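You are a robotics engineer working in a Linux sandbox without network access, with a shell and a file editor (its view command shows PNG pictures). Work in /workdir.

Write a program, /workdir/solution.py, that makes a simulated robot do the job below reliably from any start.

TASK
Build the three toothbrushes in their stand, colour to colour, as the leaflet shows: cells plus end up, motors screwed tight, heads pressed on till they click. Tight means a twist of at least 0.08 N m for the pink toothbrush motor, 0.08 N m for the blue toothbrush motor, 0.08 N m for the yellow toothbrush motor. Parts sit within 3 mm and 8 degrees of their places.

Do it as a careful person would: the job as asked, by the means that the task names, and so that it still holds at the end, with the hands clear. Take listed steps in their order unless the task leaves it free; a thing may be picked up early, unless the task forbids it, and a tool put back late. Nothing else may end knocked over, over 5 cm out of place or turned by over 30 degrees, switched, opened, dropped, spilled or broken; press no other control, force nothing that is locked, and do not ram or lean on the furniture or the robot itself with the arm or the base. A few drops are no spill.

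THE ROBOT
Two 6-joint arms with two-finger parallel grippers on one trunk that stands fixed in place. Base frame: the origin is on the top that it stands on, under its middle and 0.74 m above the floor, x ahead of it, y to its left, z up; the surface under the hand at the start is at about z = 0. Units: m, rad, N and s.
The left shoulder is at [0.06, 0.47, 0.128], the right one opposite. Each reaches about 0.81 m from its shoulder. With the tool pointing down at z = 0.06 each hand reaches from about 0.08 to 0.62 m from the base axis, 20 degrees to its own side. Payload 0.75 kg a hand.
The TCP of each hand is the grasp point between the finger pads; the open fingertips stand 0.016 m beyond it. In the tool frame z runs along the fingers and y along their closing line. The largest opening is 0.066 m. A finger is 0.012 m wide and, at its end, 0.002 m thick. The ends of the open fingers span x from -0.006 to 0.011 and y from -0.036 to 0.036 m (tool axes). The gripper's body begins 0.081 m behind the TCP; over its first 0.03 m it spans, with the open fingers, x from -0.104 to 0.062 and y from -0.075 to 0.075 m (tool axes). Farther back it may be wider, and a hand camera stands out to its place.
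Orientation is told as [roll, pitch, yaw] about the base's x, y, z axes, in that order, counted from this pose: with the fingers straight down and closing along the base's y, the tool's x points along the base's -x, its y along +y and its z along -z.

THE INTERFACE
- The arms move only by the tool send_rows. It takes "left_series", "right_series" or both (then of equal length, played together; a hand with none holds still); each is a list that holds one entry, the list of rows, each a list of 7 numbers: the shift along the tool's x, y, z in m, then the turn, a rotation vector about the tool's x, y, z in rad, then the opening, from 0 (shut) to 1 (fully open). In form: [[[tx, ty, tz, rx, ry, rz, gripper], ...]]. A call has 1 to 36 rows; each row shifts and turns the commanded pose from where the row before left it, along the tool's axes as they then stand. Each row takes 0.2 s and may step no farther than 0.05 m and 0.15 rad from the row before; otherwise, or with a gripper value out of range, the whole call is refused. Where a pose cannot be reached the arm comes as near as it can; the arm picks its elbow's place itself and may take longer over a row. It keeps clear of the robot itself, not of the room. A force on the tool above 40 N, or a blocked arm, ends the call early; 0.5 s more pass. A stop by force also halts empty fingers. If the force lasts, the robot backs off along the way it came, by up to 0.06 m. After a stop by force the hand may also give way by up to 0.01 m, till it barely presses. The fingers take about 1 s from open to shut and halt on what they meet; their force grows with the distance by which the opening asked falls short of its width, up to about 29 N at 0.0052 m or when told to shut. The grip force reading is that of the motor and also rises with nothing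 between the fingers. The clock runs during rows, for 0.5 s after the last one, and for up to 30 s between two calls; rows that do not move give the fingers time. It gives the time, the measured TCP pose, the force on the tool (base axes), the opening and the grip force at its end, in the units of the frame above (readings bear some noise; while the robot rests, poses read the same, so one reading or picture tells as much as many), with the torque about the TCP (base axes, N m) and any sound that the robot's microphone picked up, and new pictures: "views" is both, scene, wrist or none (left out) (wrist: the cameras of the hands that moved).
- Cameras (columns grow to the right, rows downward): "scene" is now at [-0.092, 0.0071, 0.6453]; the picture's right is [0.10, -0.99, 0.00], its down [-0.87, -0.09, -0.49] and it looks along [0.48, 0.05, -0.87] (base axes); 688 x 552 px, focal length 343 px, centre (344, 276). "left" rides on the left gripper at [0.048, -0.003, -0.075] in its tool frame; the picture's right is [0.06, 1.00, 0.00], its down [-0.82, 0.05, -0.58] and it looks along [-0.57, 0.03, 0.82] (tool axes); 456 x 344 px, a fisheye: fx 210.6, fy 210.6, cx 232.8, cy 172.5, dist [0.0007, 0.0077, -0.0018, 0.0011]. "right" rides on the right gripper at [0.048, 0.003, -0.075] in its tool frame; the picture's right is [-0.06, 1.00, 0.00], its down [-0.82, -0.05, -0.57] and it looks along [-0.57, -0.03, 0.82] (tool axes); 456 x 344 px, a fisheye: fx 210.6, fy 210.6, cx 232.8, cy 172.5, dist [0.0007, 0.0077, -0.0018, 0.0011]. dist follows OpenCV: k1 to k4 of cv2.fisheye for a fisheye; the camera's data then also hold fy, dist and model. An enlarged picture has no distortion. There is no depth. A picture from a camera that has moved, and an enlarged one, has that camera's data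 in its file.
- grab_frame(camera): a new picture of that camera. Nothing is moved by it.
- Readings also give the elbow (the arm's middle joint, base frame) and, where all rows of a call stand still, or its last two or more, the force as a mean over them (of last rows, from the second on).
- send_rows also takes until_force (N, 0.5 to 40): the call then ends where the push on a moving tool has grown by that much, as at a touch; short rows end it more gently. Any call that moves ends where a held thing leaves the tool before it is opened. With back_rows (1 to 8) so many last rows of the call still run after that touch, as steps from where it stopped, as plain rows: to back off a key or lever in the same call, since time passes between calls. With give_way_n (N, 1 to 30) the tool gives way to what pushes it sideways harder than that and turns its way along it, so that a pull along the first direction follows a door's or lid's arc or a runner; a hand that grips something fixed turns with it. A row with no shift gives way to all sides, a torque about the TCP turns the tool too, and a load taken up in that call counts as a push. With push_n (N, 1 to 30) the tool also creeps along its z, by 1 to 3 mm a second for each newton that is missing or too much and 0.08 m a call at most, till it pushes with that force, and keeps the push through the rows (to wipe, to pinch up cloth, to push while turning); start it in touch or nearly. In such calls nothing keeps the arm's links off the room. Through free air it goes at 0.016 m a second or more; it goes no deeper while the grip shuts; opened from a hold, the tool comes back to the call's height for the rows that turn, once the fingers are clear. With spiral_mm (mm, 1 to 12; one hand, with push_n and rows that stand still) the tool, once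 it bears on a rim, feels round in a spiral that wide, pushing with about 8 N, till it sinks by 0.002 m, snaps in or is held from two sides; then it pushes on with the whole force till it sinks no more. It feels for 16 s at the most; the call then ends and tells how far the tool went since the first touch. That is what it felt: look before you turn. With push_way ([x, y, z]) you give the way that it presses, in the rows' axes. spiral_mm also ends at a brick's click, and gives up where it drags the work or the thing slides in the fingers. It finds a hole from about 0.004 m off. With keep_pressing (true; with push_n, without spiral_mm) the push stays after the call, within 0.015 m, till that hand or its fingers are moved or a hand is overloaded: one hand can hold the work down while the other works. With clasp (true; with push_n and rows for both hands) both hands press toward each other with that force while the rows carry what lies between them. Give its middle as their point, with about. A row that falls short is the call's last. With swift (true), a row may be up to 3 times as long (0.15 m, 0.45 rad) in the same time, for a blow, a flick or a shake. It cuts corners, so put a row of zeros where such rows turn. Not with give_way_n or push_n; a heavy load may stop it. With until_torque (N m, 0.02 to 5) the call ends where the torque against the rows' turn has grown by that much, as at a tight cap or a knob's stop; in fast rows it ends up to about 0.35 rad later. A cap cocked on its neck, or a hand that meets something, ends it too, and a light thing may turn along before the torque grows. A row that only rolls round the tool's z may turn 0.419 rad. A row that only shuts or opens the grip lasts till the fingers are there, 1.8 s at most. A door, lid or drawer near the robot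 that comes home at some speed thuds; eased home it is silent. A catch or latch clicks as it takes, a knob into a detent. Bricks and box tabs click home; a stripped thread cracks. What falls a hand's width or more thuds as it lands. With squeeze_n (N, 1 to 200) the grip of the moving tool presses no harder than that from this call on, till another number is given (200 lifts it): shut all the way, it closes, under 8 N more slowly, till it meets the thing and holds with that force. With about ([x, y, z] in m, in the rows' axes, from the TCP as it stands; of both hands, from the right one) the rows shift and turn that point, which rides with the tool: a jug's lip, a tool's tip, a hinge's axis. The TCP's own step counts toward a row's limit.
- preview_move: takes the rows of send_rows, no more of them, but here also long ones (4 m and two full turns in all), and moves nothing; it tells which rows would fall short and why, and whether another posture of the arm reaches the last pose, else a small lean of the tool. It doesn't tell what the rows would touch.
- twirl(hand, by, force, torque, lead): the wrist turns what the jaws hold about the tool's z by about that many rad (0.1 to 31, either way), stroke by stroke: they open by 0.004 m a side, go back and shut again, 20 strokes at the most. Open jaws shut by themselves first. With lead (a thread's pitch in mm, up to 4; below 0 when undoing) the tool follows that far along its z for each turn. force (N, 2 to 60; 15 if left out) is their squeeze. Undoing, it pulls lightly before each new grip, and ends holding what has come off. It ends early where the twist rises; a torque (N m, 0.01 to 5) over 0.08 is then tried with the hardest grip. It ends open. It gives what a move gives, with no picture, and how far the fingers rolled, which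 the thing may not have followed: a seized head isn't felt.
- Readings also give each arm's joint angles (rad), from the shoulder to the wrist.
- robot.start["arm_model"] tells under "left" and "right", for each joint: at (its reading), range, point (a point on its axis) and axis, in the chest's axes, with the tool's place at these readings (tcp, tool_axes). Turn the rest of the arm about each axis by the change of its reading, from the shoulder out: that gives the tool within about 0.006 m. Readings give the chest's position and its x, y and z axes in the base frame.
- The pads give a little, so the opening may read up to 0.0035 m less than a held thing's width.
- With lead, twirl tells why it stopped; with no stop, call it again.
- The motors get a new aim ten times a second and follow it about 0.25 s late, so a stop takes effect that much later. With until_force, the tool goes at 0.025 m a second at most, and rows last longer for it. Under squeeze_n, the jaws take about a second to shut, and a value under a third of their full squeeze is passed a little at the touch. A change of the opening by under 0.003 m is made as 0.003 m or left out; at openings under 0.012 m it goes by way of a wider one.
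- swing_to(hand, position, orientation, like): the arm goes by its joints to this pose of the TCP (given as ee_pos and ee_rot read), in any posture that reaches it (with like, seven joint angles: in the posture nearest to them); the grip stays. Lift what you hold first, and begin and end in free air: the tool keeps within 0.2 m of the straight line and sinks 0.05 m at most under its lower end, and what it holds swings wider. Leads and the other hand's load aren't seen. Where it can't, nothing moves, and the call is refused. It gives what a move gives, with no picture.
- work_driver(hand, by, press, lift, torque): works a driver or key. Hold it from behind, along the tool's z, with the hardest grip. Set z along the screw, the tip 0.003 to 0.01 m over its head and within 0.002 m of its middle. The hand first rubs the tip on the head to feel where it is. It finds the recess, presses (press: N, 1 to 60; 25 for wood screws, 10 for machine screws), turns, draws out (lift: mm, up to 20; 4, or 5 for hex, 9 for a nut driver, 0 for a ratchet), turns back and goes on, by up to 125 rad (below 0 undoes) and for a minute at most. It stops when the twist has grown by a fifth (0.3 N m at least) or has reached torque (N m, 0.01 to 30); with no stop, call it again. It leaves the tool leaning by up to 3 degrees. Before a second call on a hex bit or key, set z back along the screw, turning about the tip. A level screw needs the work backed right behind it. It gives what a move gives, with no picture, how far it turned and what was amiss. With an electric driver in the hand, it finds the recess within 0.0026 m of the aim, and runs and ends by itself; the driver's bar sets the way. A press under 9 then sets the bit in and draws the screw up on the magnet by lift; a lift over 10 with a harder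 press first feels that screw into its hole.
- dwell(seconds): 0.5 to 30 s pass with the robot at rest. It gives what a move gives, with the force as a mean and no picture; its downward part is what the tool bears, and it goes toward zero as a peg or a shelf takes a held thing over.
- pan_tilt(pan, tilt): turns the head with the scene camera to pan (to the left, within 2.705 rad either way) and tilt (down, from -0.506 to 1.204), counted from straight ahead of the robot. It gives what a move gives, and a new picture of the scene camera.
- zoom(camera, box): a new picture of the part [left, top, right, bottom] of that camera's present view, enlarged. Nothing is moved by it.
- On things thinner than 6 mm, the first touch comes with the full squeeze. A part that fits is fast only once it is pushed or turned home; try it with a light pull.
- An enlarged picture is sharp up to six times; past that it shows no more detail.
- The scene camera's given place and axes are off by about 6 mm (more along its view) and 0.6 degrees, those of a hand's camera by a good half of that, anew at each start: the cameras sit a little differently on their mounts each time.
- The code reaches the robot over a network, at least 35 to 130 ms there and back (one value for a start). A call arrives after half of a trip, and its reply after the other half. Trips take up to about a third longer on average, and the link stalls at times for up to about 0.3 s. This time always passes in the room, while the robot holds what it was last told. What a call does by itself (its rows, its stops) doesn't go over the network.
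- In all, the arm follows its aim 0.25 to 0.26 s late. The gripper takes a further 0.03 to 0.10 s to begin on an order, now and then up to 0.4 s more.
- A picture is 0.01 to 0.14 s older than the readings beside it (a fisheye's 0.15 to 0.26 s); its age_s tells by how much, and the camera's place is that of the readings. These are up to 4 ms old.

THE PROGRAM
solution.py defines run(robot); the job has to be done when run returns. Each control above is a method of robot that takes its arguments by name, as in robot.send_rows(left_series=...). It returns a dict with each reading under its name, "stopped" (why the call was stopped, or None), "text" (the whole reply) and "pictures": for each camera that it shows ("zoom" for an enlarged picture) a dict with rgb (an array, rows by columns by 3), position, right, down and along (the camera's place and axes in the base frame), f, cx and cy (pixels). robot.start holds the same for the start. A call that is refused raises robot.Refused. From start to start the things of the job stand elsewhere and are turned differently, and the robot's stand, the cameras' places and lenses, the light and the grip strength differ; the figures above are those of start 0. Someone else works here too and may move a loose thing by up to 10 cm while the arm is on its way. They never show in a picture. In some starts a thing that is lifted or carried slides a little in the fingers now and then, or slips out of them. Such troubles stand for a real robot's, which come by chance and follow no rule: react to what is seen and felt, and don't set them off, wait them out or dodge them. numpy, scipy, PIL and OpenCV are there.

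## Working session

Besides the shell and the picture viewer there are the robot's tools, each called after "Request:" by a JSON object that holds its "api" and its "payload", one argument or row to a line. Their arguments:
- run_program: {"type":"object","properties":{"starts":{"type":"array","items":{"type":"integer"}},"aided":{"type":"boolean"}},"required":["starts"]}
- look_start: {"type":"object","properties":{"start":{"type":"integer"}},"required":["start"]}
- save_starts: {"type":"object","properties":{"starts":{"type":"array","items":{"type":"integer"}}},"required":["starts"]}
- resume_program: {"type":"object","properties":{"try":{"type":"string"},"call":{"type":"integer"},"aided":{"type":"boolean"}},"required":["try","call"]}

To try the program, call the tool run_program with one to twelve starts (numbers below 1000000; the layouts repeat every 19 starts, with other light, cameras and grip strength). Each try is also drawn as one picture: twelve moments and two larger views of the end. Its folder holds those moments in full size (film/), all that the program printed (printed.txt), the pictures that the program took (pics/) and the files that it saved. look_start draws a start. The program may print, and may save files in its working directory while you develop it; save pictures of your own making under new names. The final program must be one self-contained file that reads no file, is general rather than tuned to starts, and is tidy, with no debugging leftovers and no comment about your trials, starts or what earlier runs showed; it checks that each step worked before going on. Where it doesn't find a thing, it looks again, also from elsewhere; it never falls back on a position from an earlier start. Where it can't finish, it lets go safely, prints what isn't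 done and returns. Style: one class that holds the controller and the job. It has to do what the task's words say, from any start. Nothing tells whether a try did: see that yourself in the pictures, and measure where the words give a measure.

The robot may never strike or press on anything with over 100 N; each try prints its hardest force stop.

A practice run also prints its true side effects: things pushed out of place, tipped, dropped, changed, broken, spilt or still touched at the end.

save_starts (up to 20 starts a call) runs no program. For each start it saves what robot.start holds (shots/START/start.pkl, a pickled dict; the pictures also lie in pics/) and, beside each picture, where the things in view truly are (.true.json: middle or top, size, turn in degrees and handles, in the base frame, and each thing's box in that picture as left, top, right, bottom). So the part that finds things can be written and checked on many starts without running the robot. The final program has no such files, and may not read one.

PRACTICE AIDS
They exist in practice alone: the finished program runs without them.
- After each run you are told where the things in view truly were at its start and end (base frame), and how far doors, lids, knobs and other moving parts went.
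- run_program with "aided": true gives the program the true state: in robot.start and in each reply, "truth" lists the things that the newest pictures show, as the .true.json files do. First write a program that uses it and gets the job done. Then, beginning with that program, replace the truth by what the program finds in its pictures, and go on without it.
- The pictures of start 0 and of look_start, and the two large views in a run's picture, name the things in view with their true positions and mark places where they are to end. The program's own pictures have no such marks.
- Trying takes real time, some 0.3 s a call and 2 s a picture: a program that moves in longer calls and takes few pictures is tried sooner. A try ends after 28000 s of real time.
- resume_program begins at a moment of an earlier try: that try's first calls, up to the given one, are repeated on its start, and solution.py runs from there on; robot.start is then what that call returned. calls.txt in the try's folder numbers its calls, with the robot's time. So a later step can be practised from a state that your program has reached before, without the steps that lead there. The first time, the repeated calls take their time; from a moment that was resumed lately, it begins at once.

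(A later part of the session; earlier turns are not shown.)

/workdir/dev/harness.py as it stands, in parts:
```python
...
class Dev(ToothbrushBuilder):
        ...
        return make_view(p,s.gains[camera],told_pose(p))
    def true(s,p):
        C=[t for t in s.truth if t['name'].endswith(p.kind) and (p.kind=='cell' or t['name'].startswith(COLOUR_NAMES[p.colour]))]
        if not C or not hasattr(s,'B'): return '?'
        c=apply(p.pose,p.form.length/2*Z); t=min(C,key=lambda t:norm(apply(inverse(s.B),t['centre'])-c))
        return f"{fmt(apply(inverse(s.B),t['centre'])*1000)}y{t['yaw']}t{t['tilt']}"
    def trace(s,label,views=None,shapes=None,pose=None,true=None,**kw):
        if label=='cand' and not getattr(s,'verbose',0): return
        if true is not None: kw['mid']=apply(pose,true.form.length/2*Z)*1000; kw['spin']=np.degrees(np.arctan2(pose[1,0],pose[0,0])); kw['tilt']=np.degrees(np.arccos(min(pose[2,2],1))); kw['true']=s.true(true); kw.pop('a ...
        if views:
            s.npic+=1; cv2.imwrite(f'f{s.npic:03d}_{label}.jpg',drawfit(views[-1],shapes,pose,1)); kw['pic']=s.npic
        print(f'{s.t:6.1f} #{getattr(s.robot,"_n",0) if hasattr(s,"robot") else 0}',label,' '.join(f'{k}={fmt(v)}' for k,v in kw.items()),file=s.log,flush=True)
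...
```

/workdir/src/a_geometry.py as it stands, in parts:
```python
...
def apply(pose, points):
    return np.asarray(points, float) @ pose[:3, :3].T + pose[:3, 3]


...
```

```bash
cd /workdir; cat src/g_control.py
```

```text
# ---------------------------------------------------------------------------------------------------------------------
# The controller and the job

MOST_STEPS, MOST_TROUBLES = 90, 12


class ToothbrushBuilder:
    """Finds the parts, moves the arms and builds the toothbrushes step by step as the leaflet shows."""

    def __init__(self, robot):
        self.robot = robot
        self.arms = [make_arm(robot.start, name) for name in ('left', 'right')]
        self.gains = {name: white_gains(picture['rgb']) for name, picture in robot.start['pictures'].items()}
        self.parts = [make_part(kind, PURPLE if kind == 'cell' else colour) for kind in FORMS for colour in POCKET_Y]
        self.fixtures = fixed_obstacles()
        self.surroundings, self.covers, self.clicked = [], [], False
        self.note(robot.start)

    # Moving ----------------------------------------------------------------------------------------------------------

    def note(self, reply):
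        for arm in self.arms:
            arm.read = solve_joints(arm, tool_reading(reply, arm.name))
            arm.opening = reply[arm.name + '_opening']
        self.clicked = self.clicked or 'snap' in str(reply.get('heard'))
        return reply

    def known_parts(self, without=()):
        return [part for part in self.parts if part.pose is not None and not any(part is other for other in without)]

    def obstacles(self, without=()):
        """All that the hands must keep clear of: the fixtures, their surroundings, the robot itself and the parts."""
        return (self.fixtures + self.surroundings + robot_obstacles(self.arms)
                + [piece for part in self.known_parts(without) for piece in part_obstacles(part.form, part.pose)])

    def align_aim(self, arm):
        """Gives the arm an absolute aim in free air where it stands, after which its rows can be reckoned exactly."""
        arm.way, arm.trim = np.zeros(6), np.zeros(6)
        arm.aim = arm.read + lead(arm, arm.read)
        tool = links(arm, arm.aim).tool
        self.note(self.robot.swing_to(hand=arm.name, position=tool[:3, 3].tolist(), orientation=Rotation.from_matrix(
            tool[:3, :3] @ TOOL_DOWN).as_euler('xyz').tolist()))

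    def send(self, arm, rows):
        reply = self.note(self.robot.send_rows(**{arm.name + '_series': [rows]}))
        if reply['stopped']:
            arm.aim = arm.read
            raise RuntimeError(f"the {arm.name} arm was stopped: {reply['stopped']}")
        return reply

    def rows_along(self, arm, start, way, pace):
        """Rows that lead the arm evenly from these readings through these true joint angles."""
        way = np.vstack([start, read_joints(arm, way)])
        tools = links(arm, way).tool
        steps = np.array([offset(b, a) for a, b in zip(tools, tools[1:])])
        gone = np.cumsum([0, *np.maximum(norm(steps[:, :3]) / pace, norm(steps[:, 3:]) / min(6 * pace, 0.12)) + 1e-9])
        marks = np.linspace(0, gone[-1], int(np.ceil(gone[-1])) + 1)
        if len(marks) > 3:
            marks = np.concatenate([[0, marks[1] / 3], marks[1:-1], [marks[-1] - marks[1] / 3, marks[-1]]])
        rows, turned = [], start
        for joints in np.column_stack([np.interp(marks[1:], gone, angles) for angles in way.T]):
            moving = np.abs(joints - turned) > 0.0006
            arm.way, turned = np.where(moving, np.sign(joints - turned), arm.way), np.where(moving, joints, turned)
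            rows += rows_to(arm, joints + lead(arm, joints) + arm.trim)
        return rows

    def follow(self, arm, legs, pace=0.035, still=0, trim=True):
        """Moves along the legs, each a sequence of true joint angles; what it then lacks trims its further aims."""
        starts = [arm.read] + [read_joints(arm, leg[-1]) for leg in legs]
        rows = [row for start, leg in zip(starts, legs) for row in self.rows_along(arm, start, leg, pace)]
        rows += [[0.0] * 6 + [arm.grip]] * still
        for first in range(0, len(rows), 36):
            reply = self.send(arm, rows[first:first + 36])
        if trim:
            arm.trim = arm.trim + 0.25 * np.clip(arm.aim - arm.read - lead(arm, arm.read) - arm.trim, -0.02, 0.02)
        return reply

    def slide(self, arm, tool, pace=0.015, **options):
        return self.follow(arm, [joints_for(arm, straight(tool_pose(arm), tool)[1:])], pace, **options)

    def jog(self, arm, turns):
        """Turns single joints; the others are relieved of all strain, so that their friction holds them."""
        arm.way = np.sign(turns)
        self.send(arm, rows_to(arm, arm.read + turns + lead(arm, arm.read) + arm.trim))

    def home_in(self, arm, point, target, weights, within):
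        """Jogs a point of the tool frame till its weighted miss of the target is small; tells whether it got there."""
        urge, log = np.zeros(6), []
        for attempt in range(25):
            place, slopes = point_slopes(arm, point)
            miss = weights @ (target - place)
            log.append(norm(miss) * 1000)
            if norm(miss) < within + 0.00003 * attempt:
                self.trace('  homed', log=np.array(log), d=(place - target) * 1000)
                return True
            if norm(target - place) > 0.008:
                break
            turns, before = least_jog(weights @ slopes, miss), arm.read
            urge = np.where(urge * turns > 0, urge, 0)
            self.jog(arm, turns + urge)
            urge = np.where(np.abs(arm.read - before) < 0.0007, np.clip(urge + 0.002 * np.sign(turns), -0.01, 0.01), 0)
        self.trace('  NOT homed', log=np.array(log), d=(place - target) * 1000)
        return False

    def settle(self, arm, tool, within=0.0005):
        """Corrects the fingertips' place, above all along their closing line; tells whether they got there."""
        return self.home_in(arm, FINGERTIP * Z, apply(tool, FINGERTIP * Z), (tool[:3, :3] * [0.45, 1, 0.45]).T, within)

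    def line_up(self, arm, mouth, height, within=0.0004):
        """Brings the held part's foot, at about this height, onto the arc on which the shoulder lowers it to the mouth."""
        foot, slopes = foot_slopes(arm)
        arc = slopes[:, 1] / slopes[2, 1]
        weights = np.diag([1, 1, 1.2]) - np.outer(arc, Z)
        return self.home_in(arm, arm.load.pose[:3, 3], mouth + arc * (height - mouth[2]), weights, within)

    def sink(self, arm, height):
        """Lowers the held part's foot to this height by the shoulder alone."""
        foot, slopes = foot_slopes(arm)
        self.jog(arm, np.eye(6)[1] * (height - foot[2]) / slopes[2, 1])

    def rise(self, arm, height):
        """Lifts the hand straight up by so much."""
        self.follow(arm, [raised(arm, true_joints(arm), height)], 0.015)

    def set_grip(self, arm, opening):
        arm.grip = float(np.clip(opening / FULL_OPENING, 0, 1))
        self.send(arm, [[0.0] * 6 + [arm.grip]])

    def travel(self, arm, goal, still=0):
        """Takes the arm round all obstacles to these true joint angles, with the other one out of its way."""
        other = next(other for other in self.arms if other is not arm)
        if np.abs(goal - rest_joints(arm)).max() > 0:
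            self.park(other)
        balls = hand_balls(max(arm.opening, arm.grip * FULL_OPENING))
        if arm.load:
            balls = np.vstack([balls, load_balls(arm.load.part, arm.load.pose)])
        hand = prism(tool_pose(other) @ frame((-0.02, 0, -0.11)), (0.09, 0.08, 0.13), 0.04)
        way = find_way(arm, true_joints(arm), goal, balls, self.obstacles() + [hand])
        if way.legs is None:
            raise RuntimeError(f'the {arm.name} arm finds no free way')
        legs = [leg for leg in way.legs if np.abs(leg[-1] - leg[0]).max() > 0.002] or [goal[None]]
        self.follow(arm, legs, 0.035 if way.lack < 0.004 else 0.018, still)
        self.trace('travelled', arm=arm.name, lack=way.lack * 1000, n=way.count, d=offset(tool_pose(arm), tool_pose(arm, goal)) * 1000, trim=arm.trim * 1000)

    def park(self, arm):
        if np.abs(true_joints(arm) - rest_joints(arm)).max() > 0.15:
            self.travel(arm, rest_joints(arm), still=2)

    # Seeing ----------------------------------------------------------------------------------------------------------

    def enlarge(self, camera, view, points, least=45, most=110):
        """An enlarged view of these points of the world, taken from where the view was."""
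        pixels = project(view, points)
        half = np.clip(np.ptp(pixels, axis=0).max() / 2 + 12, least, most)
        middle = np.clip((pixels.min(0) + pixels.max(0)) / 2, half, view.size - half)
        box = [int(value) for value in (*(middle - half), *(middle + half))]
        return make_view(self.robot.zoom(camera=camera, box=box)['pictures']['zoom'], self.gains[camera], view.pose)

    def grab(self, camera):
        picture = self.robot.grab_frame(camera=camera)['pictures'][camera]
        return make_view(picture, self.gains[camera], told_pose(picture))

    def scene_views(self):
        """Finds the board with the scene camera and gives enlarged views of the work, or none if it is not seen."""
        view = self.grab('scene')
        board = find_board(view)
        if board is None:
            return []
        for arm in self.arms:
            if norm(offset(base_pose(arm, arm.errors) @ board, np.eye(4))[:2]) > 0.03:
                arm.base, arm.errors[BASE] = inverse(flattened(board)), 0
        view.pose = inverse(board) @ view.pose
        views = [self.enlarge('scene', view, rectangle((-0.17, 0.17), (y - 0.12, y + 0.12), 0.03), most=150)
                 for y in (-0.24, 0.03, 0.30)]
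        found = fit(views, BOARD, np.eye(4), np.diag([0.003] * 3 + [0.01] * 3) ** 2, (8, 4, 3, 2), spacing=7)
        self.trace('scene', hits=found.hits, share=found.share, d=offset(found.pose, np.eye(4)) * 1000)
        for view in views:
            view.pose = inverse(found.pose) @ view.pose
        return views

    def snap(self, arm, *details):
        """Takes the hand camera's picture and an enlarged one of each detail, a set of points of the world."""
        view = self.grab(arm.name)
        view.pose = camera_pose(arm, arm.errors)
        return [view] + [self.enlarge(arm.name, view, points) for points in details]

    def pose_views(self, arm, views):
        hand = [(finger_shapes(arm.opening), tool_pose(arm))]
        for view in views:
            view.pose, view.covers = camera_pose(arm, arm.errors), hand

    def part_covers(self, without=()):
        return [(part.shapes, part.pose) for part in self.known_parts(without)]

    def look(self, arm, *details):
        """Takes pictures with the hand camera and corrects the arm's errors by where the board shows in them."""
        forget_local_errors(arm)
        views = self.snap(arm, *details)
        self.pose_views(arm, views)
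        expected = views[0].pose
        slopes = error_slopes(arm, lambda errors: expected @ inverse(camera_pose(arm, errors)))
        spread = slopes @ arm.spread @ slopes.T
        reaches = (24, 16, 10, 6, 3) if np.trace(spread[:3, :3]) > 0.005 ** 2 else (8, 5, 3)
        spread = 4 * spread + np.diag([0.001] * 3 + [0.004] * 3) ** 2
        covers = self.part_covers() + ([(arm.load.part.shapes, tool_pose(arm) @ arm.load.pose)] if arm.load else [])
        board = fit(views[:1], BOARD, np.eye(4), spread, reaches, covers)
        board = fit(views, BOARD, board.pose, spread, (8, 5, 3, 2), covers, 7)
        self.trace('look', arm=arm.name, hits=board.hits, share=board.share, d=offset(board.pose, np.eye(4)) * 1000)
        if board.hits > 40 and board.share > 0.3:
            learn_errors(arm, slopes, offset(board.pose, np.eye(4)), board.information / 2)
            self.pose_views(arm, views)
        return views

    def calibrate_eye(self, arm):
        """Finds where the hand camera sits by the outlines of the fingertips."""
        tips = apply(tool_pose(arm), [(0.02, 0.034, FINGERTIP), (-0.01, -0.034, 0)])
        view = self.snap(arm, tips)[1]
        view.pose = expected = eye_pose(arm, arm.errors)
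        shapes = finger_shapes(arm.opening, -0.014)
        for shape in shapes:
            near_tip = shape.ends[:, :, 2].max(axis=1) > 0
            shape.ends, shape.faces = shape.ends[near_tip], shape.faces[near_tip]
        slopes = error_slopes(arm, lambda errors: expected @ inverse(eye_pose(arm, errors)))
        found = fit([view], shapes, np.eye(4), slopes @ arm.spread @ slopes.T, (40, 24, 12, 6, 3, 2))
        self.trace('eye', arm=arm.name, hits=found.hits, share=found.share, d=offset(found.pose, np.eye(4)) * 1000)
        if found.share > 0.4:
            information = np.linalg.inv(np.linalg.inv(found.information + np.eye(6)) + np.eye(6) * 0.0003 ** 2)
            learn_errors(arm, slopes, offset(found.pose, np.eye(4)), information)
        return found.share > 0.4

    def measure_load(self, arm, views):
        """Finds how the held part sits between the fingers; tells whether it was seen there."""
        tool, part = tool_pose(arm), arm.load.part
        start = tool @ arm.load.pose
        lever = np.kron(np.eye(2), tool[:3, :3])
        lever[:3, 3:] = cross(tool[:3, :3].T, start[:3, 3] - apply(tool, (PAD_X, 0, FINGERTIP - 0.004))).T
        for loose, reaches in ((1, (24, 16, 10, 6, 4, 3, 2)), (4, (64, 48, 32, 20, 12, 6, 4, 3, 2))):
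            spread = lever @ np.diag([0.002 * loose, 0.0003, 0.002 * loose, 0.03, 0.08 * loose, 0.03]) ** 2 @ lever.T
            spread[3:, 3:] += np.outer(start[:3, 2], start[:3, 2]) * 0.1 ** 2 * (part.form.symmetry > 1)
            found = fit(views[-1:], part.shapes, start, spread, reaches, [(BOARD, np.eye(4))] + self.part_covers(), 4, 0.5)
            self.trace('load', part=part.name, hits=found.hits, share=found.share, views=views, shapes=part.shapes,
                       pose=found.pose, d=offset(inverse(tool) @ found.pose, arm.load.pose) * 1000, true=part)
            if found.share > 0.45 and found.hits > 30:
                arm.load.pose = inverse(tool) @ found.pose
                return True
        return False

    def measure_stack(self, views, pocket):
        """Fits all that stands in this pocket as one thing; gives the pose of its handle and whether it was seen."""
        stack = [part for part in self.parts if part.pocket == pocket]
        handle = stack[0]
        places = [frame((part.form.home - handle.form.home) * Z) for part in stack]
        shapes = [moved(shape, place) for part, place in zip(stack, places) for shape in part.shapes]
        found = fit(views[-1:], shapes, handle.pose, stack_spread(handle.pose, 0.0005), (20, 12, 6, 4, 3, 2),
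                    [(BOARD, np.eye(4))] + self.part_covers(stack), 4, 0.5)
        self.trace('stack', top=stack[-1].name, hits=found.hits, share=found.share, views=views, shapes=shapes, pose=found.pose,
                   at=apply(found.pose, places[-1][:3, 3] + stack[-1].form.length * Z) * 1000, axis=found.pose[:2, 2] * 1000)
        seen = found.share > 0.3 and found.hits > 15
        if seen:
            for part, place in zip(stack, places):
                part.pose = found.pose @ place
        return handle.pose, seen

    def refit(self, part, views, spread, least=0.45):
        """Fits a part again near where it is thought to be; tells whether it was seen there."""
        covers, seated = [(BOARD, np.eye(4))] + self.part_covers([part]), part.pocket is not None
        found = fit(views[-1:], part.shapes, part.pose, spread, (32, 20, 12, 6, 4, 3, 2)[1 - seated:], covers, 4, 0.5 * seated)
        if not seated:
            found = fit_spin(views[-1:], part, found, covers, (-0.8, -0.3, 0.3, 0.8, 1.57))
        self.trace('refit', part=part.name, hits=found.hits, share=found.share, views=views, shapes=part.shapes, pose=found.pose,
                   d=offset(found.pose, part.pose) * 1000, true=part)
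        if found.share > least and found.hits > 30:
            part.pose = found.pose
        return part.pose is found.pose

    def hand_views(self, arm, y):
        """Enlarged views from above of the strip of the work that runs across the board at this y."""
        joints = vantage(arm, np.array([0, y, 0]), 0.35, -arm.side * np.pi / 2, self.obstacles())
        if joints is None:
            return []
        self.travel(arm, joints, still=2)
        return self.look(arm, *(rectangle((x - 0.09, x + 0.09), (y - 0.1, y + 0.1), 0.02) for x in (-0.09, 0.09)))[1:]

    def find_surroundings(self, views):
        """Finds the leaflet and any heap on the table, and takes them out of the evidence."""
        leaflet = find_leaflet(views)
        covers = [] if leaflet is None else [(LEAFLET, leaflet)]
        self.surroundings = [prism(pose @ LEAFLET_FACE @ frame((0.149, 0, -0.04)), (0.149, 0.21, 0.04)) for _, pose in covers]
        blank(views, covers + [(BOARD[:2], np.eye(4))])
        for middle, radius in find_clutter(views):
            self.surroundings.append(post(frame([*middle, 0]), radius - 0.008, 0, radius))
            covers.append(([lathe([(radius, 0), (radius, 0.3 * radius), (0.5 * radius, 0.8 * radius)], ANY)], frame([*middle, 0])))
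            self.trace('clutter', at=middle * 1000, r=radius * 1000)
        self.covers = covers + [(BOARD, np.eye(4))]

    def find_parts(self, views, wanted, spots):
        """Searches the views for the wanted parts over these spots; the best fits that do not overlap are taken."""
        for part in wanted:
            part.pose = None
        blank(views, self.covers[:-1] + [(BOARD[:2], np.eye(4))] + self.part_covers())
        for least, count in ((0.55, 2), (0.5, 2), (0.42, 4), (0.32, 6)):
            missing = [part for part in wanted if part.pose is None and (least < 0.55 or part.kind != 'ring')]
            hiding = self.covers + self.part_covers()
            fits = [(name, found) for name, part in {part.name: part for part in missing}.items()
                    for found in find_candidates(views, part, spots, hiding, count + (part.kind == 'cell'))]
            taken = []
            for name, found in sorted(fits, key=lambda pair: -pair[1].share ** 3 * pair[1].hits):
                part = next((part for part in missing if part.name == name and part.pose is None), None)
                self.trace('cand', name=name, hits=found.hits, share=found.share, at=found.pose[:3, 3] * 1000, axis=found.pose[:3, 2])
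                if part and found.share > least and found.hits > 15 and not self.overlaps(part, found.pose):
                    part.pose = fit_spin(views, part, found, hiding, (-1, -0.5, 0.5, 1, 1.57)).pose
                    taken.append((part.shapes, part.pose))
                    self.trace('FOUND', name=name, hits=found.hits, share=found.share, least=least)
            blank(views, taken)

    def overlaps(self, part, pose):
        """Whether the part's axis would run through another part, the stand or, unless it is upright, a holder."""
        others = [piece for other in self.known_parts() for piece in part_obstacles(other.form, other.pose)]
        axis = apply(pose, np.outer([0.2, 0.5, 0.8], part.form.length * Z))
        return gaps(axis, 0.0, others + self.fixtures[1:2 if pose[2, 2] > 0.9 else None]).min() < 0.0005

    def survey(self):
        """Looks the work over from the scene camera and from both hands, and finds all loose parts anew."""
        for arm in self.arms:
            self.set_grip(arm, FULL_OPENING)
            self.park(arm)
        views, wanted = self.scene_views(), [part for part in self.parts if part.pocket is None]
        for strips in (((0.29, 0.11), (-0.24, -0.07)), ((0.40, 0.19, 0.02), (-0.33, -0.15))):
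            for arm, places in zip(self.arms, strips):
                self.look(arm)
                for y in places:
                    views += self.hand_views(arm, y)
                self.park(arm)
            weigh_colours(views)
            self.find_surroundings(views)
            self.find_parts(views, wanted, lattice(np.arange(-0.3, 0.3, 0.004), np.arange(-0.5, 0.52, 0.004)))
            if all(part.pose is not None for part in wanted):
                break
```

```bash
cd /workdir; cat src/h_handling.py src/i_job.py
```

```text
    # Handling --------------------------------------------------------------------------------------------------------

    def inspect(self, arm, part):
        """Measures a loose part from where the hand is; if it has gone, searches the hand camera's whole view."""
        views = self.look(arm, corners(part, part.pose))
        height, tilt = (0.0005, 0.01) if part.pose[2, 2] > 0.9 else (0.003, 0.1)
        if self.refit(part, views, pose_spread(part, part.pose, 0.004, height, tilt, 0.15), 0.55):
            return
        spots = part.pose[:2, 3] + lattice(*[np.arange(-0.16, 0.16, 0.004)] * 2)
        weigh_colours(views)
        self.find_parts(views, [part], spots)
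        if part.pose is None:
            raise RuntimeError(f'the {part.name} is not where it was')

    def take(self, move):
        """Picks the part up; gives False, with the hand empty, if a closer look or a miss calls for a new plan."""
        arm, part, planned = move.arm, move.part, move.part.pose
        back = frame(-move.backoff * Z)
        arm.grip = (move.width + SPARE_OPENINGS[-1]) / FULL_OPENING
        self.travel(arm, joints_for(arm, planned @ move.grasp @ back), still=2)
        self.inspect(arm, part)
        tool = part.pose @ move.grasp
        change = offset(tool, planned @ move.grasp)
        if norm(change[:3]) > (0.006 if move.cost < EASY_COST else 0.002) or norm(change[3:]) > 0.12:
            return False
        opening = roomy_opening(arm, tool, move.width, self.obstacles([part]))
        arm.grip, before = opening / FULL_OPENING, tool @ frame(-max(move.backoff - 0.018, 0.02) * Z)
        self.slide(arm, tool @ back)
        self.slide(arm, before)
        self.settle(arm, before, 0.0008)
        self.slide(arm, tool @ frame(-0.004 * Z), 0.01)
        self.trace('  near', d=offset(tool_pose(arm), tool @ frame(-0.004 * Z)) * 1000, op=arm.opening * 1000)
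        self.slide(arm, tool, trim=False)
        if self.settle(arm, tool):
            self.jog(arm, np.zeros(6))
            self.set_grip(arm, 0)
        self.trace('  shut', op=arm.opening * 1000, d=offset(tool_pose(arm), tool) * 1000)
        if not -0.006 < arm.opening - move.width < 0.002:
            arm.shunned.insert(0, tool)
            self.set_grip(arm, opening)
            self.slide(arm, tool @ back)
            return False
        held = inverse(tool_pose(arm)) @ part.pose
        middle = apply(held, apply(move.grasp, PAD_X * X)[2] * Z)
        arm.load = Record(part=part, pose=shifted(held, -middle[1] * Y), width=move.width, backoff=move.backoff)
        part.pose = None
        self.rise(arm, 0.03)
        return True

    def hold_at(self, arm, pose):
        """The tool's pose that brings the held part to this pose."""
        if arm.opening < arm.load.width - 0.006:
            raise RuntimeError(f'the {arm.load.part.name} has slipped out of the fingers')
        return pose @ inverse(arm.load.pose)

    def lower(self, arm, goal, forces):
        """Lowers the held part straight to the goal or till it clicks; where it sticks, the next of the forces is used."""
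        trim = arm.trim
        for force in forces:
            while foot_height(arm) > goal[2, 3] + 0.001 and not self.clicked:
                foot, slopes = foot_slopes(arm)
                step = min(foot[2] - goal[2, 3], 0.002 if force else 0.008)
                arm.trim = trim - force * GIVE_PER_LOAD * slopes[2]
                self.slide(arm, self.hold_at(arm, shifted(goal, (foot[2] - step - goal[2, 3]) * Z)), 0.006, trim=False)
                self.trace('  lower', f=force, d=(foot_slopes(arm)[0] - goal[:3, 3]) * 1000, F=self.force(arm), click=self.clicked)
                if foot[2] - foot_height(arm) < step / 3:
                    break
        arm.trim = trim
        self.jog(arm, np.zeros(6))

    def let_go(self, arm):
        load, tool = arm.load, tool_pose(arm)
        self.set_grip(arm, roomy_opening(arm, tool, load.width, self.obstacles()))
        load.part.pose, arm.load = tool @ load.pose, None
        self.trace('  opened', d=offset(tool_pose(arm), tool) * 1000, foot=load.part.pose[:3, 3] * 1000)
        self.slide(arm, tool @ frame(-load.backoff * Z), still=2)

    def set_down(self, move):
        """Sets the held part down at the move's goal."""
        arm, part = move.arm, move.part
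        self.travel(arm, joints_for(arm, self.hold_at(arm, shifted(move.goal, 0.02 * Z))), still=2)
        self.measure_load(arm, self.look(arm, corners(part, tool_pose(arm) @ arm.load.pose)))
        self.slide(arm, self.hold_at(arm, shifted(move.goal, 0.006 * Z)))
        self.lower(arm, shifted(move.goal, -0.0015 * Z), [0, 2])
        self.let_go(arm)
        part.pose = shifted(move.goal, (part.pose - move.goal)[:3, 3] * [1, 1, 0])
        self.inspect(arm, part)

    def find_mouth(self, arm, pocket):
        """Measures the held part and what it goes into or onto; gives the middle of that thing's mouth."""
        part = arm.load.part
        mouth = over_pocket(pocket, part.form.mouth)[:3, 3]
        held = corners(part, tool_pose(arm) @ arm.load.pose)
        views = self.look(arm, np.vstack([held, circle(0.013, mouth[2] - 0.025, mouth)]))
        self.measure_load(arm, views)
        if part.kind == 'handle':
            return mouth
        views[-1].covers = views[-1].covers + [(part.shapes, tool_pose(arm) @ arm.load.pose)]
        handle, _ = self.measure_stack(views, pocket)
        return apply(handle, (mouth[2] - handle[2, 3]) * Z)

    def check_room(self, arm, pose):
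        """Makes sure that the hand, as it now holds the part, can bring it to this pose."""
        joints = joints_for(arm, self.hold_at(arm, pose)[None])
        room = clearance(arm, joints, hand_balls(arm.load.width + 0.003), self.obstacles())
        self.trace('  room', room=room * 1000, slack=slack(arm, joints))
        if room[0] < -0.005 or slack(arm, joints)[0] < -0.07:
            raise RuntimeError(f'the {arm.load.part.name} has slid too far in the fingers')

    def approach(self, arm, goal, pocket, aside):
        """Lines the held part up just over its mouth, to which the goal is moved; tells whether that worked."""
        form = arm.load.part.form
        for _ in range(3):
            goal[:3, 3] = self.find_mouth(arm, pocket) + aside
            self.check_room(arm, shifted(goal, (form.seat - form.mouth) * Z))
            joints = hover_joints(arm, goal, form.rim + 0.012)
            if np.abs(joints - true_joints(arm)).max() < 0.06:
                break
            self.follow(arm, [joints[None]], 0.015, still=2)
        self.follow(arm, [hover_joints(arm, goal, form.rim + 0.005)[None]], 0.015)
        if form.rim > form.mouth:
            if not self.line_up(arm, goal[:3, 3], form.rim + 0.005, 0.001):
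                return False
            self.sink(arm, form.mouth + 0.005)
        return self.line_up(arm, goal[:3, 3], form.mouth + 0.005)

    def enter(self, arm, level):
        """Sinks the held part lightly; tells whether it has gone in past a rim at this level."""
        depth = level - arm.load.part.form.entry
        for harder in (0.0015, 0.003, 0.004):
            self.sink(arm, depth - harder)
            self.trace('  sunk', at=foot_slopes(arm)[0] * 1000, F=self.force(arm))
            if foot_height(arm) < depth:
                return True
        return False

    def push_home(self, arm, goal):
        """Takes the held part from its mouth down to its seat, a head till it clicks; tells whether it got there."""
        part = arm.load.part
        seat = shifted(goal, (part.form.seat - goal[2, 3]) * Z)
        if part.kind != 'head':
            self.lower(arm, seat, [0, 3, 6])
            return foot_height(arm) < part.form.seat + 0.008
        self.lower(arm, shifted(seat, -0.004 * Z), range(3, 25, 3))
        return self.clicked or (self.measure_load(arm, self.look(arm, corners(part, seat)))
                                and foot_height(arm) < part.form.home + 0.001)

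    def seat(self, move):
        """Brings the held part to its pocket and into its seat, feeling round for the mouth if it does not go in."""
        arm, part, form = move.arm, move.part, move.part.form
        goal = shifted(move.goal, (form.mouth - form.seat) * Z) @ frame(axes=rotation(HEAD_TURN * Z * (part.kind == 'head')))
        self.travel(arm, hover_joints(arm, goal, form.rim + 0.012), still=2)
        level = form.mouth
        for aside in 0.0012 * np.array([0 * X, 0 * X, X, Y, -X, -Y, 0 * X, X + Y, -X - Y, X - Y, Y - X]):
            self.clicked = False
            if self.approach(arm, goal, move.pocket, aside):
                if self.enter(arm, level) and self.push_home(arm, goal):
                    break
                level = np.clip(foot_height(arm), level, form.mouth + 0.002)
            self.rise(arm, form.rim + 0.008 - foot_height(arm))
            self.follow(arm, [hover_joints(arm, goal, form.rim + 0.012)[None]], 0.015, still=2)
        else:
            raise RuntimeError(f'the {part.name} does not go in')
        self.clicked = False
        self.let_go(arm)
        part.pocket = move.pocket
        if not self.confirm(arm, part):
            part.pocket = None
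            raise RuntimeError(f'the {part.name} is not in its seat')
        part.done = part.kind != 'motor'

    def confirm(self, arm, part):
        """Whether the part that was just let go is seen in its seat, from here or else from other sides."""
        seat = over_pocket(part.pocket, part.form.seat)
        for heading in (None, 0.8, -0.8):
            if heading is not None:
                joints = vantage(arm, seat[:3, 3], 0.2, heading - arm.side * np.pi / 2, self.obstacles())
                if joints is None:
                    continue
                self.travel(arm, joints, still=2)
            views = self.look(arm, corners(part, part.pose))
            if part.kind in ('cell', 'ring'):
                seen = self.measure_stack(views, part.pocket)[1]
            else:
                seen = self.refit(part, views, stack_spread(part.pose, 0.003), 0.4)
            if seen and part.pose[2, 2] > 0.99 and abs(part.pose[2, 3] - seat[2, 3]) < 0.005:
                return True
        return False

    def screw(self, motor):
        """Turns the motor down on its handle, a few strokes at a time, till the twist tells that it is tight."""
        grasps = np.array([frame((TWIRL_HEIGHT + FINGERTIP) * Z, rotation(spin * Z) @ TOOL_DOWN) for spin in SPINS])
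        tools, back, tight = frame(motor.pose[:3, 3]) @ grasps, frame(-0.055 * Z), False
        costs = [rate_stations(arm, tools, TWIRL_OPENING, np.full(len(tools), 0.055), 0, self.obstacles([motor]))
                 + np.abs(joints_for(arm, tools)[:, 5]) / 10 for arm in self.arms]
        number, spin = np.unravel_index(np.argmin(costs), np.shape(costs))
        arm, tool = self.arms[number], tools[spin]
        self.trace('SCREW', arm=arm.name, cost=np.min(costs))
        arm.grip = TWIRL_OPENING / FULL_OPENING
        self.travel(arm, joints_for(arm, tool @ back), still=2)
        for _ in range(8):
            if not self.refit(motor, self.look(arm, corners(motor, motor.pose)), stack_spread(motor.pose, 0.002), 0.4):
                raise RuntimeError(f'the {motor.name} is not seen on its handle')
            if tight and motor.pose[2, 3] < motor.form.home + 0.0025:
                motor.done = True
                return
            tool = frame(apply(motor.pose, TWIRL_HEIGHT * Z) + FINGERTIP * Z, tool[:3, :3])
            self.slide(arm, tool @ frame(-0.035 * Z))
            self.slide(arm, tool)
            self.home_in(arm, np.zeros(3), tool[:3, 3], np.diag([1, 1, 0.3]), 0.0008)
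            if tight:
                self.robot.twirl(hand=arm.name, by=-2, force=15, lead=-THREAD_PITCH)
            reply = self.note(self.robot.twirl(hand=arm.name, by=7, force=15, torque=TIGHT_TWIST, lead=THREAD_PITCH))
            self.trace('twirled', d=offset(tool_pose(arm), tool) * 1000, op=arm.opening * 1000, x=self.extra(reply))
            tight = 'twist' in (reply['stopped'] or '')
            motor.pose[2, 3] = max(motor.pose[2, 3] - reply['fingers rolled'] * THREAD_PITCH / 2000 / np.pi, motor.form.home)
            arm.way, arm.grip = np.zeros(6), min(arm.opening / FULL_OPENING, 1)
            arm.aim = arm.read + lead(arm, arm.read) + arm.trim
            self.rise(arm, 0.055)
            self.align_aim(arm)
            arm.grip = TWIRL_OPENING / FULL_OPENING
            self.follow(arm, [swing(true_joints(arm), joints_for(arm, tool @ back))], still=2)
        raise RuntimeError(f'the {motor.name} does not come tight')

    # Deciding --------------------------------------------------------------------------------------------------------

    def open_pockets(self, part):
        filled = [other.pocket for other in self.parts if other.kind == part.kind]
        return [pocket for pocket in POCKET_Y if pocket not in filled and part.colour in (pocket, PURPLE)]

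    def obstacles_later(self, part):
        """What may be in the part's way when its turn comes: the steps before it and its own in the other pockets."""
        earlier = KINDS[:KINDS.index(part.kind)]
        seats = [(kind, pocket) for pocket in POCKET_Y for kind in earlier + [part.kind] * (part.colour not in (pocket, PURPLE))]
        return (self.obstacles([part] + [other for other in self.parts if other.kind in earlier])
                + [piece for kind, pocket in seats for piece in part_obstacles(FORMS[kind], over_pocket(pocket, FORMS[kind].home))])

    def best_order(self, parts):
        """The cost of seating the parts in their best order, and the first move of that order."""
        best = Record(cost=np.inf if parts else 0, move=None)
        for part in parts:
            move, taking = plan_direct(self.arms, part, self.open_pockets(part), self.obstacles([part]))
            pose, part.pose, part.pocket = part.pose, over_pocket(move.pocket, part.form.home), move.pocket
            rest = self.best_order([other for other in parts if other is not part])
            part.pose, part.pocket = pose, None
            cost = min(move.cost, taking + detour_cost(part) + 2, 30) ** 2 + 0.95 * rest.cost
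            if cost < best.cost:
                best = Record(cost=cost, move=move)
        return best

    def detour(self, move):
        """A cheaper move for the same part by way of a free place, or None."""
        part = move.part
        return plan_detour(self.arms, part, self.open_pockets(part), self.obstacles([part]), self.obstacles_later(part),
                           min(move.cost - 0.3, 15))

    def choose_move(self, kind):
        """The next move of this step, or None. A part that the work would shut in is first laid out in the open."""
        loose = [part for part in self.known_parts() if part.pocket is None]
        for part in loose:
            if part.kind != kind:
                move, taking = plan_direct(self.arms, part, self.open_pockets(part), self.obstacles_later(part))
                now = self.obstacles([part])
                if move.cost > EASY_COST and min(rate_grasps(arm, part, part.pose, now).min() for arm in self.arms) < taking - 0.3:
                    move = self.detour(move)
                    if move:
                        return move
        move = self.best_order([part for part in loose if part.kind == kind]).move
        if move and move.cost > EASY_COST:
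            move = self.detour(move) or move
        return move if move and np.isfinite(move.cost) else None

    # The job ---------------------------------------------------------------------------------------------------------

    def prepare(self):
        for arm in self.arms:
            self.align_aim(arm)
            self.calibrate_eye(arm)
        for arm in self.arms:
            self.follow(arm, [swing(true_joints(arm), rest_joints(arm))], still=2)

    def advance(self):
        """Does the next thing that the leaflet's first unfinished step needs."""
        for part in self.parts:
            if part.kind == 'motor' and part.pocket is not None and not part.done:
                return self.screw(part)
        kind = next(part.kind for part in self.parts if not part.done)
        move = self.choose_move(kind)
        if move is None:
            raise RuntimeError(f'no {kind} is found within reach')
        self.trace('MOVE', part=move.part.name, arm=move.arm.name, cost=move.cost, lean=np.degrees(np.arccos(-move.grasp[2, 2])), w=move.width * 1000, pocket=move.pocket, goal=move.goal[:3, 3] * 1000)
        move.arm.shunned += [move.part.pose @ move.grasp, move.goal @ move.grasp]
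        if self.take(move):
            (self.set_down if move.pocket is None else self.seat)(move)
        del move.arm.shunned[-2:]

    def clear_hands(self):
        """Lifts both hands out of the work, sets down what they hold and parks them."""
        for arm in self.arms:
            if arm.load and arm.opening < arm.load.width - 0.006:
                arm.load = None
            if not arm.load:
                self.set_grip(arm, arm.opening + 0.006)
            arm.trim, height = np.zeros(6), foot_height(arm) if arm.load else tool_pose(arm)[2, 3]
            if height < 0.25:
                self.rise(arm, 0.25 - height)
            self.align_aim(arm)
        for arm in self.arms:
            if arm.load:
                self.set_down(plan_aside(arm, self.obstacles()))
        for arm in self.arms:
            self.park(arm)

    def attempt(self, *actions):
        """Does the actions in turn; tells whether they all went through."""
        try:
            for action in actions:
                action()
        except (RuntimeError, self.robot.Refused) as trouble:
            print(f'Trouble: {trouble}')
            self.trace('TROUBLE', why=str(trouble))
            return False
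        return True

    def build(self):
        """Works through the leaflet. After any trouble the hands are cleared and the work is looked over anew."""
        going, troubles = self.attempt(self.prepare, self.survey), 0
        for _ in range(MOST_STEPS):
            troubles += not going
            if troubles > MOST_TROUBLES or all(part.done for part in self.parts):
                break
            going = self.attempt(self.advance) if going else self.attempt(self.clear_hands, self.survey)
        if not (going and self.attempt(*(partial(self.park, arm) for arm in self.arms))):
            self.attempt(self.clear_hands)
        undone = [part.name for part in self.parts if not part.done]
        print('Not done: ' + ', '.join(undone) if undone else 'All three toothbrushes are built.')


def run(robot):
    ToothbrushBuilder(robot).build()
```

```bash
cd /workdir; python3 - <<'E'
s=open('dev/harness.py').read()
s=s.replace("def true(s,p):","def true(s,p,pose=None):\n        pose=p.pose if pose is None else pose")
s=s.replace("c=apply(p.pose,p.form.length/2*Z)","c=apply(pose,p.form.length/2*Z)").replace("kw['true']=s.true(true)","kw['true']=s.true(true,pose)")
open('dev/harness.py','w').write(s)
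E
cat dev/tv.sh; X="look|travelled" W=220 dev/tv.sh 023_start0; cat src/a_geometry.py src/b_things.py
```

```text
#!/bin/bash
# tv.sh run [from_t [to_t]] : compact trace
awk -v a=${2:-0} -v b=${3:-99999} '($1+0>=a && $1+0<=b && $2 ~ /^#/)' runs/$1/trace.txt | grep -v -E "EXTRA x=\{'stopped': None, \"(left|right) joints allow a turn about the tool's z of\": \[[-0-9., ]*\]\}|FOUND|clutter${X:+|$X}" | sed -E "s/\"(left|right) joints allow a turn about the tool's z of\": \[[-0-9., ]*\],? ?//; s/'stopped': None,? ?//; s/ +/ /g" | cut -c1-${W:-220}
 1.4 #3 eye arm=left hits=87 share=0.978 d=[ 2. 1.2 3.8 -1.7 2.5 4.1]
 2.6 #6 eye arm=right hits=80.2 share=0.922 d=[ 4. 2.4 0.3 -3. 1.5 4.6]
 11.6 #14 scene hits=506 share=0.775 d=[ 0.4 -0.2 -0.1 0.4 3.3 -1. ]
 43.1 #35 CHECKPOINT what= cpu=12.2
 43.1 #35 MOVE part=yellow handle arm=left cost=0.0133 lean=0 w=26 pocket=2 goal=[ 0. -62. 26.]
 50.1 #38 refit part=yellow handle hits=249 share=0.808 d=[ 0.1 0. -0.1 -1.2 -1.7 -26.5] mid=[ 19.2 162.1 49.2] spin=168 tilt=0.282 true=[ 19. 162. 49.]y-102.0t0 pic=1
 52.5 #40 homed log=[0.6] d=[-0.2 -0.1 1.3]
 54.1 #41 near d=[-0. 0.2 0.8 -2.4 -3.3 -1.8] op=42.1
 55.0 #42 homed log=[0.3] d=[ 0.3 -0.1 -0. ]
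 57.1 #44 shut op=22.2 d=[ 0.2 0.5 -0.4 -2. -1.6 -1.4]
"""Builds three battery toothbrushes in their stand with a two-armed robot.

The world frame is that of the work board: its origin lies on the table under the middle of the stand, y runs along
the stand towards the pink pocket and x points away from the labels. A part's own frame has its origin in the middle
of its foot and z along its axis. Poses are 4 x 4 matrices, units are m, rad and N.
"""
from functools import cache, partial
from itertools import combinations
from types import SimpleNamespace as Record

import cv2
import numpy as np
from scipy.spatial import ConvexHull
from scipy.spatial.transform import Rotation

X, Y, Z = np.eye(3)
PINK, BLUE, YELLOW, PURPLE, WHITE, BLACK, GREEN, WOOD = range(8)
ANY, SHADE = -1, -2


# ---------------------------------------------------------------------------------------------------------------------
# Poses

def frame(position=(0, 0, 0), axes=np.eye(3)):
    pose = np.eye(4)
    pose[:3, 3], pose[:3, :3] = position, axes
    return pose


def rotation(vector):
    return cv2.Rodrigues(np.asarray(vector, float))[0]


def inverse(pose):
    return frame(-pose[:3, :3].T @ pose[:3, 3], pose[:3, :3].T)


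def apply(pose, points):
    return np.asarray(points, float) @ pose[:3, :3].T + pose[:3, 3]


def norm(vectors):
    return np.sqrt(np.sum(np.square(vectors), axis=-1))


def unit(vectors):
    return np.asarray(vectors, float) / np.maximum(norm(vectors), 1e-12)[..., None]


def cross(a, b):
    return a[..., [1, 2, 0]] * b[..., [2, 0, 1]] - a[..., [2, 0, 1]] * b[..., [1, 2, 0]]


def angle_between(a, b):
    return np.arccos(np.clip(unit(a) @ unit(b), -1, 1))


def turn_onto(a, b):
    """The least rotation that takes direction a to direction b."""
    return rotation(unit(cross(a, b)) * angle_between(a, b))


def shifted(pose, shift):
    return frame(pose[:3, 3] + shift, pose[:3, :3])


def nudged(pose, step):
    """The pose shifted by step[:3] and turned about its own origin by step[3:], both in the outer axes."""
    return frame(pose[:3, 3] + step[:3], rotation(step[3:]) @ pose[:3, :3])


def offset(pose, reference):
    """The step that nudges the reference to the pose."""
    turn = Rotation.from_matrix(pose[:3, :3] @ reference[:3, :3].T).as_rotvec()
    return np.concatenate([pose[:3, 3] - reference[:3, 3], turn])


def flattened(pose):
    return frame(pose[:3, 3] * [1, 1, 0], rotation(np.arctan2(pose[1, 0], pose[0, 0]) * Z))


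def lattice(*ranges):
    return np.stack(np.meshgrid(*ranges, indexing='ij'), axis=-1).reshape(-1, len(ranges))


def ramp(value, zero, one):
    return np.clip((value - zero) / (one - zero), 0, 1)


# ---------------------------------------------------------------------------------------------------------------------
# Shapes: convex solids and flat marks, each with its colour and the colour expected beyond its outline.
# A solid of ANY colour is not looked for; it only hides other things.

def solid(points, colour, beyond=ANY):
    points = np.asarray(points, float)
    hull = ConvexHull(points)
    planes, face = np.unique(hull.equations.round(6), axis=0, return_inverse=True)
    face = face.ravel()
    edges = np.array([(*np.delete(hull.simplices[i], k), face[i], face[j]) for i, row in enumerate(hull.neighbors)
                      for k, j in enumerate(row) if i < j and face[i] != face[j]])
    centre = (points.max(0) + points.min(0)) / 2
    return Record(points=points[hull.vertices], planes=planes, ends=points[edges[:, :2]], faces=edges[:, 2:],
                  centre=centre, radius=norm(points - centre).max(), colour=colour, beyond=beyond)


def mark(corners, facing, colour, beyond):
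    """A flat patch of this colour or, with SHADE beyond, a hole in a face of this colour."""
    corners = np.asarray(corners, float)
    return Record(points=corners, planes=None, ends=np.stack([corners, np.roll(corners, -1, 0)], 1), facing=facing,
                  centre=corners.mean(0), colour=colour, beyond=beyond)


def circle(radius, height, at=(0, 0), sides=24):
    angles = np.arange(sides) * 2 * np.pi / sides
    return np.column_stack([at[0] + radius * np.cos(angles), at[1] + radius * np.sin(angles), np.full(sides, height)])


def rounded_square(half_x, half_y, height, power):
    points = circle(1, height, sides=32)
    points[:, :2] = np.sign(points[:, :2]) * np.abs(points[:, :2]) ** (2 / power) * [half_x, half_y]
    return points


def rectangle(xs, ys, height):
    return np.array([(xs[0], ys[0], height), (xs[1], ys[0], height), (xs[1], ys[1], height), (xs[0], ys[1], height)])


def lathe(profile, colour, beyond=ANY, at=(0, 0)):
    return solid(np.vstack([circle(radius, height, at) for radius, height in profile]), colour, beyond)


def block(xs, ys, zs, colour, beyond=ANY, bevel=0.0):
    corners = np.vstack([rectangle(xs, ys, z) for z in zs])
    inward = np.sign(corners.mean(0) - corners) * bevel
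    return solid(np.vstack([corners + inward * (1 - axis) for axis in (X, Y, Z)]), colour, beyond)


def moved(shape, pose):
    if shape.planes is None:
        return mark(apply(pose, shape.points), pose[:3, :3] @ shape.facing, shape.colour, shape.beyond)
    return solid(apply(pose, shape.points), shape.colour, shape.beyond)


def silhouette(shape, eye):
    """The edges that make up the shape's outline as seen from the eye."""
    if shape.planes is None:
        return shape.ends if unit(eye - shape.centre) @ shape.facing > 0.2 else shape.ends[:0]
    front = shape.planes[:, :3] @ eye + shape.planes[:, 3] > 0
    return shape.ends[front[shape.faces[:, 0]] != front[shape.faces[:, 1]]]


def hidden_by(shapes, eye, points, slack=0.0005):
    """Which of the points lie behind or within one of the solids."""
    rays = points - eye
    length = norm(rays)
    hidden = np.zeros(len(points), bool)
    for shape in shapes:
        if shape.planes is None:
            continue
        towards = shape.centre - eye
        near = towards @ towards - (rays @ towards / length) ** 2 < shape.radius ** 2
        if near.any():
            start = shape.planes[:, :3] @ eye + shape.planes[:, 3] + slack / 2
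            slope = rays[near] @ shape.planes[:, :3].T + 1e-12
            crossing = -start / slope
            enter = np.where(slope < 0, crossing, 0).max(1)
            leave = np.where(slope > 0, crossing, np.inf).min(1)
            hidden[near] |= (enter < leave) & (enter < 1 - slack / length[near])
    return hidden


# ---------------------------------------------------------------------------------------------------------------------
# The things of the job

COLOUR_NAMES = {PINK: 'pink', BLUE: 'blue', YELLOW: 'yellow', PURPLE: 'dry'}
POCKET_Y = {PINK: 0.062, BLUE: 0.0, YELLOW: -0.062}
BOARD_HALF, BOARD_TOP, STAND_TOP = np.array([0.095, 0.280]), 0.014, 0.050
HOLDER_Y = (0.135, 0.191, 0.247)


def board_shapes():
    shapes = [block((-0.0301, 0.0301), (-0.0941, 0.0941), (BOARD_TOP, STAND_TOP), WHITE, GREEN, 0.0013),
              block((-0.0343, 0.0343), (-0.0985, 0.0985), (BOARD_TOP, 0.019), ANY),
              mark(rectangle((-0.092, 0.092), (-0.2769, 0.2769), 0.0143), Z, GREEN, WOOD)]
    for y in HOLDER_Y:
        shapes += [block((0.0451, 0.0749), (y - 0.0168, y + 0.0168), (BOARD_TOP, 0.022), ANY),
                   lathe([(0.0115, BOARD_TOP), (0.0115, 0.028)], BLACK, GREEN, (-0.030, y)),
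                   lathe([(0.009, BOARD_TOP), (0.009, 0.024)], BLACK, GREEN, (0.060, -y))]
    for colour, y in POCKET_Y.items():
        front = rectangle((0.0236, 0.0465), (y - 0.0172, y + 0.0172), -0.0301)[:, ::-1]
        shapes += [mark(rectangle((-0.0263, -0.0156), (y - 0.0128, y + 0.0128), STAND_TOP), Z, colour, WHITE),
                   mark(front, -X, colour, WHITE)]
    return shapes


def part_shapes(kind, colour):
    if kind == 'handle':
        body = [rounded_square(0.0111 - inset, 0.0130 - inset, height, 3.2)
                for inset, height in ((0.0016, 0), (0, 0.002), (0, 0.0605), (0.0016, 0.0623))]
        return [solid(np.vstack(body), colour), lathe([(0.0095, 0.0615), (0.0095, 0.070)], WHITE),
                mark(circle(0.0075, 0.070), Z, WHITE, SHADE)]
    if kind == 'cell':
        return [lathe([(0.0071, 0), (0.0071, 0.0338)], PURPLE), lathe([(0.0071, 0.0338), (0.0071, 0.0487)], WHITE)]
    if kind == 'motor':
        return [lathe([(0.0126, 0), (0.0126, 0.034), (0.009, 0.0598)], colour),
                lathe([(0.004, 0.059), (0.004, 0.080), (0.0024, 0.082)], WHITE)]
    if kind == 'ring':
        return [lathe([(0.009, 0), (0.009, 0.008)], colour), mark(circle(0.0045, 0.008), Z, colour, SHADE),
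                mark(circle(0.0045, 0), -Z, colour, SHADE)]
    return [lathe([(0.0071, 0), (0.0071, 0.015)], WHITE), lathe([(0.0071, 0.015), (0.0058, 0.0267)], colour),
            lathe([(0.0058, 0.0267), (0.0032, 0.039)], WHITE), lathe([(0.0032, 0.038), (0.0029, 0.053)], WHITE),
            block((-0.0022, 0.0028), (-0.0053, 0.0053), (0.052, 0.0753), WHITE, bevel=0.001),
            block((-0.011, -0.0022), (-0.0042, 0.0042), (0.0565, 0.0728), colour)]


BOARD = board_shapes()


# The parts in the leaflet's order.
#   bulk      cylinders (radius, from, to) that fill the part
#   grips     where the pads may take it, the best first: the height on the part, the place of its axis beside the
#             pads' middle and along the tool's z, and its width there
#   rim, mouth, seat, home
#             the heights of its foot where it may first touch, where it must be lined up best, where it is let go and
#             where it ends
#   entry     how far below the mouth it has surely gone in
#   fits      the numbers of the SPINS at which it fits; symmetry: after how many of them it looks the same again
SPINS = np.radians(np.arange(0, 360, 15))
FORMS = {
    'handle': Record(length=0.070, bulk=[(0.013, 0, 0.062), (0.0095, 0.062, 0.070)],
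                     grips=[(0.050, 0, 0.009, 0.026), (0.040, 0, 0.009, 0.026)],
                     rim=STAND_TOP, mouth=STAND_TOP, seat=0.026, home=0.026, entry=0.004, fits=[0, 12], symmetry=12),
    'cell': Record(length=0.050, bulk=[(0.007, 0, 0.050)],
                   grips=[(0.042, 0, 0.0115, 0.014), (0.042, 0, 0.0135, 0.014), (0.025, 0, 0.012, 0.014)],
                   rim=0.096, mouth=0.096, seat=0.060, home=0.057, entry=0.004, fits=range(24), symmetry=1),
    'motor': Record(length=0.082, bulk=[(0.0126, 0, 0.045), (0.0105, 0.045, 0.060), (0.004, 0.060, 0.082)],
                    grips=[(0.029, 0, 0.009, 0.025), (0.017, 0, 0.0115, 0.025), (0.042, 0, 0.0115, 0.024),
                           (0.071, 0, 0.012, 0.008)],
                    rim=0.107, mouth=0.096, seat=0.094, home=0.087, entry=0.0013, fits=range(24), symmetry=1),
    'ring': Record(length=0.008, bulk=[(0.009, 0, 0.008)],
                   grips=[(0.0045, 0, 0.0135, 0.018), (0.0045, -0.0024, 0.0135, 0.018), (0.0045, 0.0024, 0.0135, 0.018)],
                   rim=0.169, mouth=0.169, seat=0.149, home=0.147, entry=0.004, fits=range(24), symmetry=1),
    'head': Record(length=0.075, bulk=[(0.007, 0, 0.035), (0.005, 0.035, 0.052), (0.009, 0.052, 0.075)],
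                   grips=[(0.012, 0, 0.009, 0.014), (0.013, 0, 0.0125, 0.014)],
                   rim=0.169, mouth=0.169, seat=0.1555, home=0.1555, entry=0.0022, fits=[0], symmetry=24)}
KINDS = list(FORMS)

# Screwing: the height of the fingertips on the motor, their opening before it, the pitch in mm and the twist in N m.
# Tightening turns the handle to the end of its play in the pocket; the head is set on half way to that.
TWIRL_HEIGHT, TWIRL_OPENING, THREAD_PITCH, TIGHT_TWIST = 0.039, 0.036, 2, 0.12
HEAD_TURN = -0.035


def make_part(kind, colour):
    return Record(kind=kind, colour=colour, name=f'{COLOUR_NAMES[colour]} {kind}', form=FORMS[kind],
                  shapes=part_shapes(kind, colour), pose=None, pocket=None, done=False)


def corners(part, pose):
    return apply(pose, np.vstack([shape.points for shape in part.shapes]))


def over_pocket(pocket, height):
    return frame((0, POCKET_Y[pocket], height))


def ground(points):
    """The height of the board or the table under the points."""
    return np.where(np.all(np.abs(points[..., :2]) < BOARD_HALF, axis=-1), BOARD_TOP, 0.0)


def standing(spots):
    """The poses of a part that stands on these spots."""
    poses = np.tile(np.eye(4), (len(spots), 1, 1))
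    poses[:, :2, 3], poses[:, 2, 3] = spots, ground(spots)
    return poses


def lying(form, spots, heading):
    """The poses of a part that lies with its middle over these spots, its top towards the heading and its x down."""
    along, (radius, _, _) = rotation(heading * Z) @ X, form.bulk[0]
    body = max(high for size, _, high in form.bulk if size > 0.75 * radius)
    middles = np.column_stack([spots, np.zeros(len(spots))])
    foot, top = (middles + along * (height - form.length / 2) for height in (0, body))
    foot[:, 2], top[:, 2] = ground(foot) + radius, ground(top) + radius
    poses = np.tile(np.eye(4), (len(spots), 1, 1))
    poses[:, :3, 1], poses[:, :3, 2], poses[:, :3, 3] = cross(Z, along), unit(top - foot), foot
    poses[:, :3, 0] = cross(poses[:, :3, 1], poses[:, :3, 2])
    return poses
```

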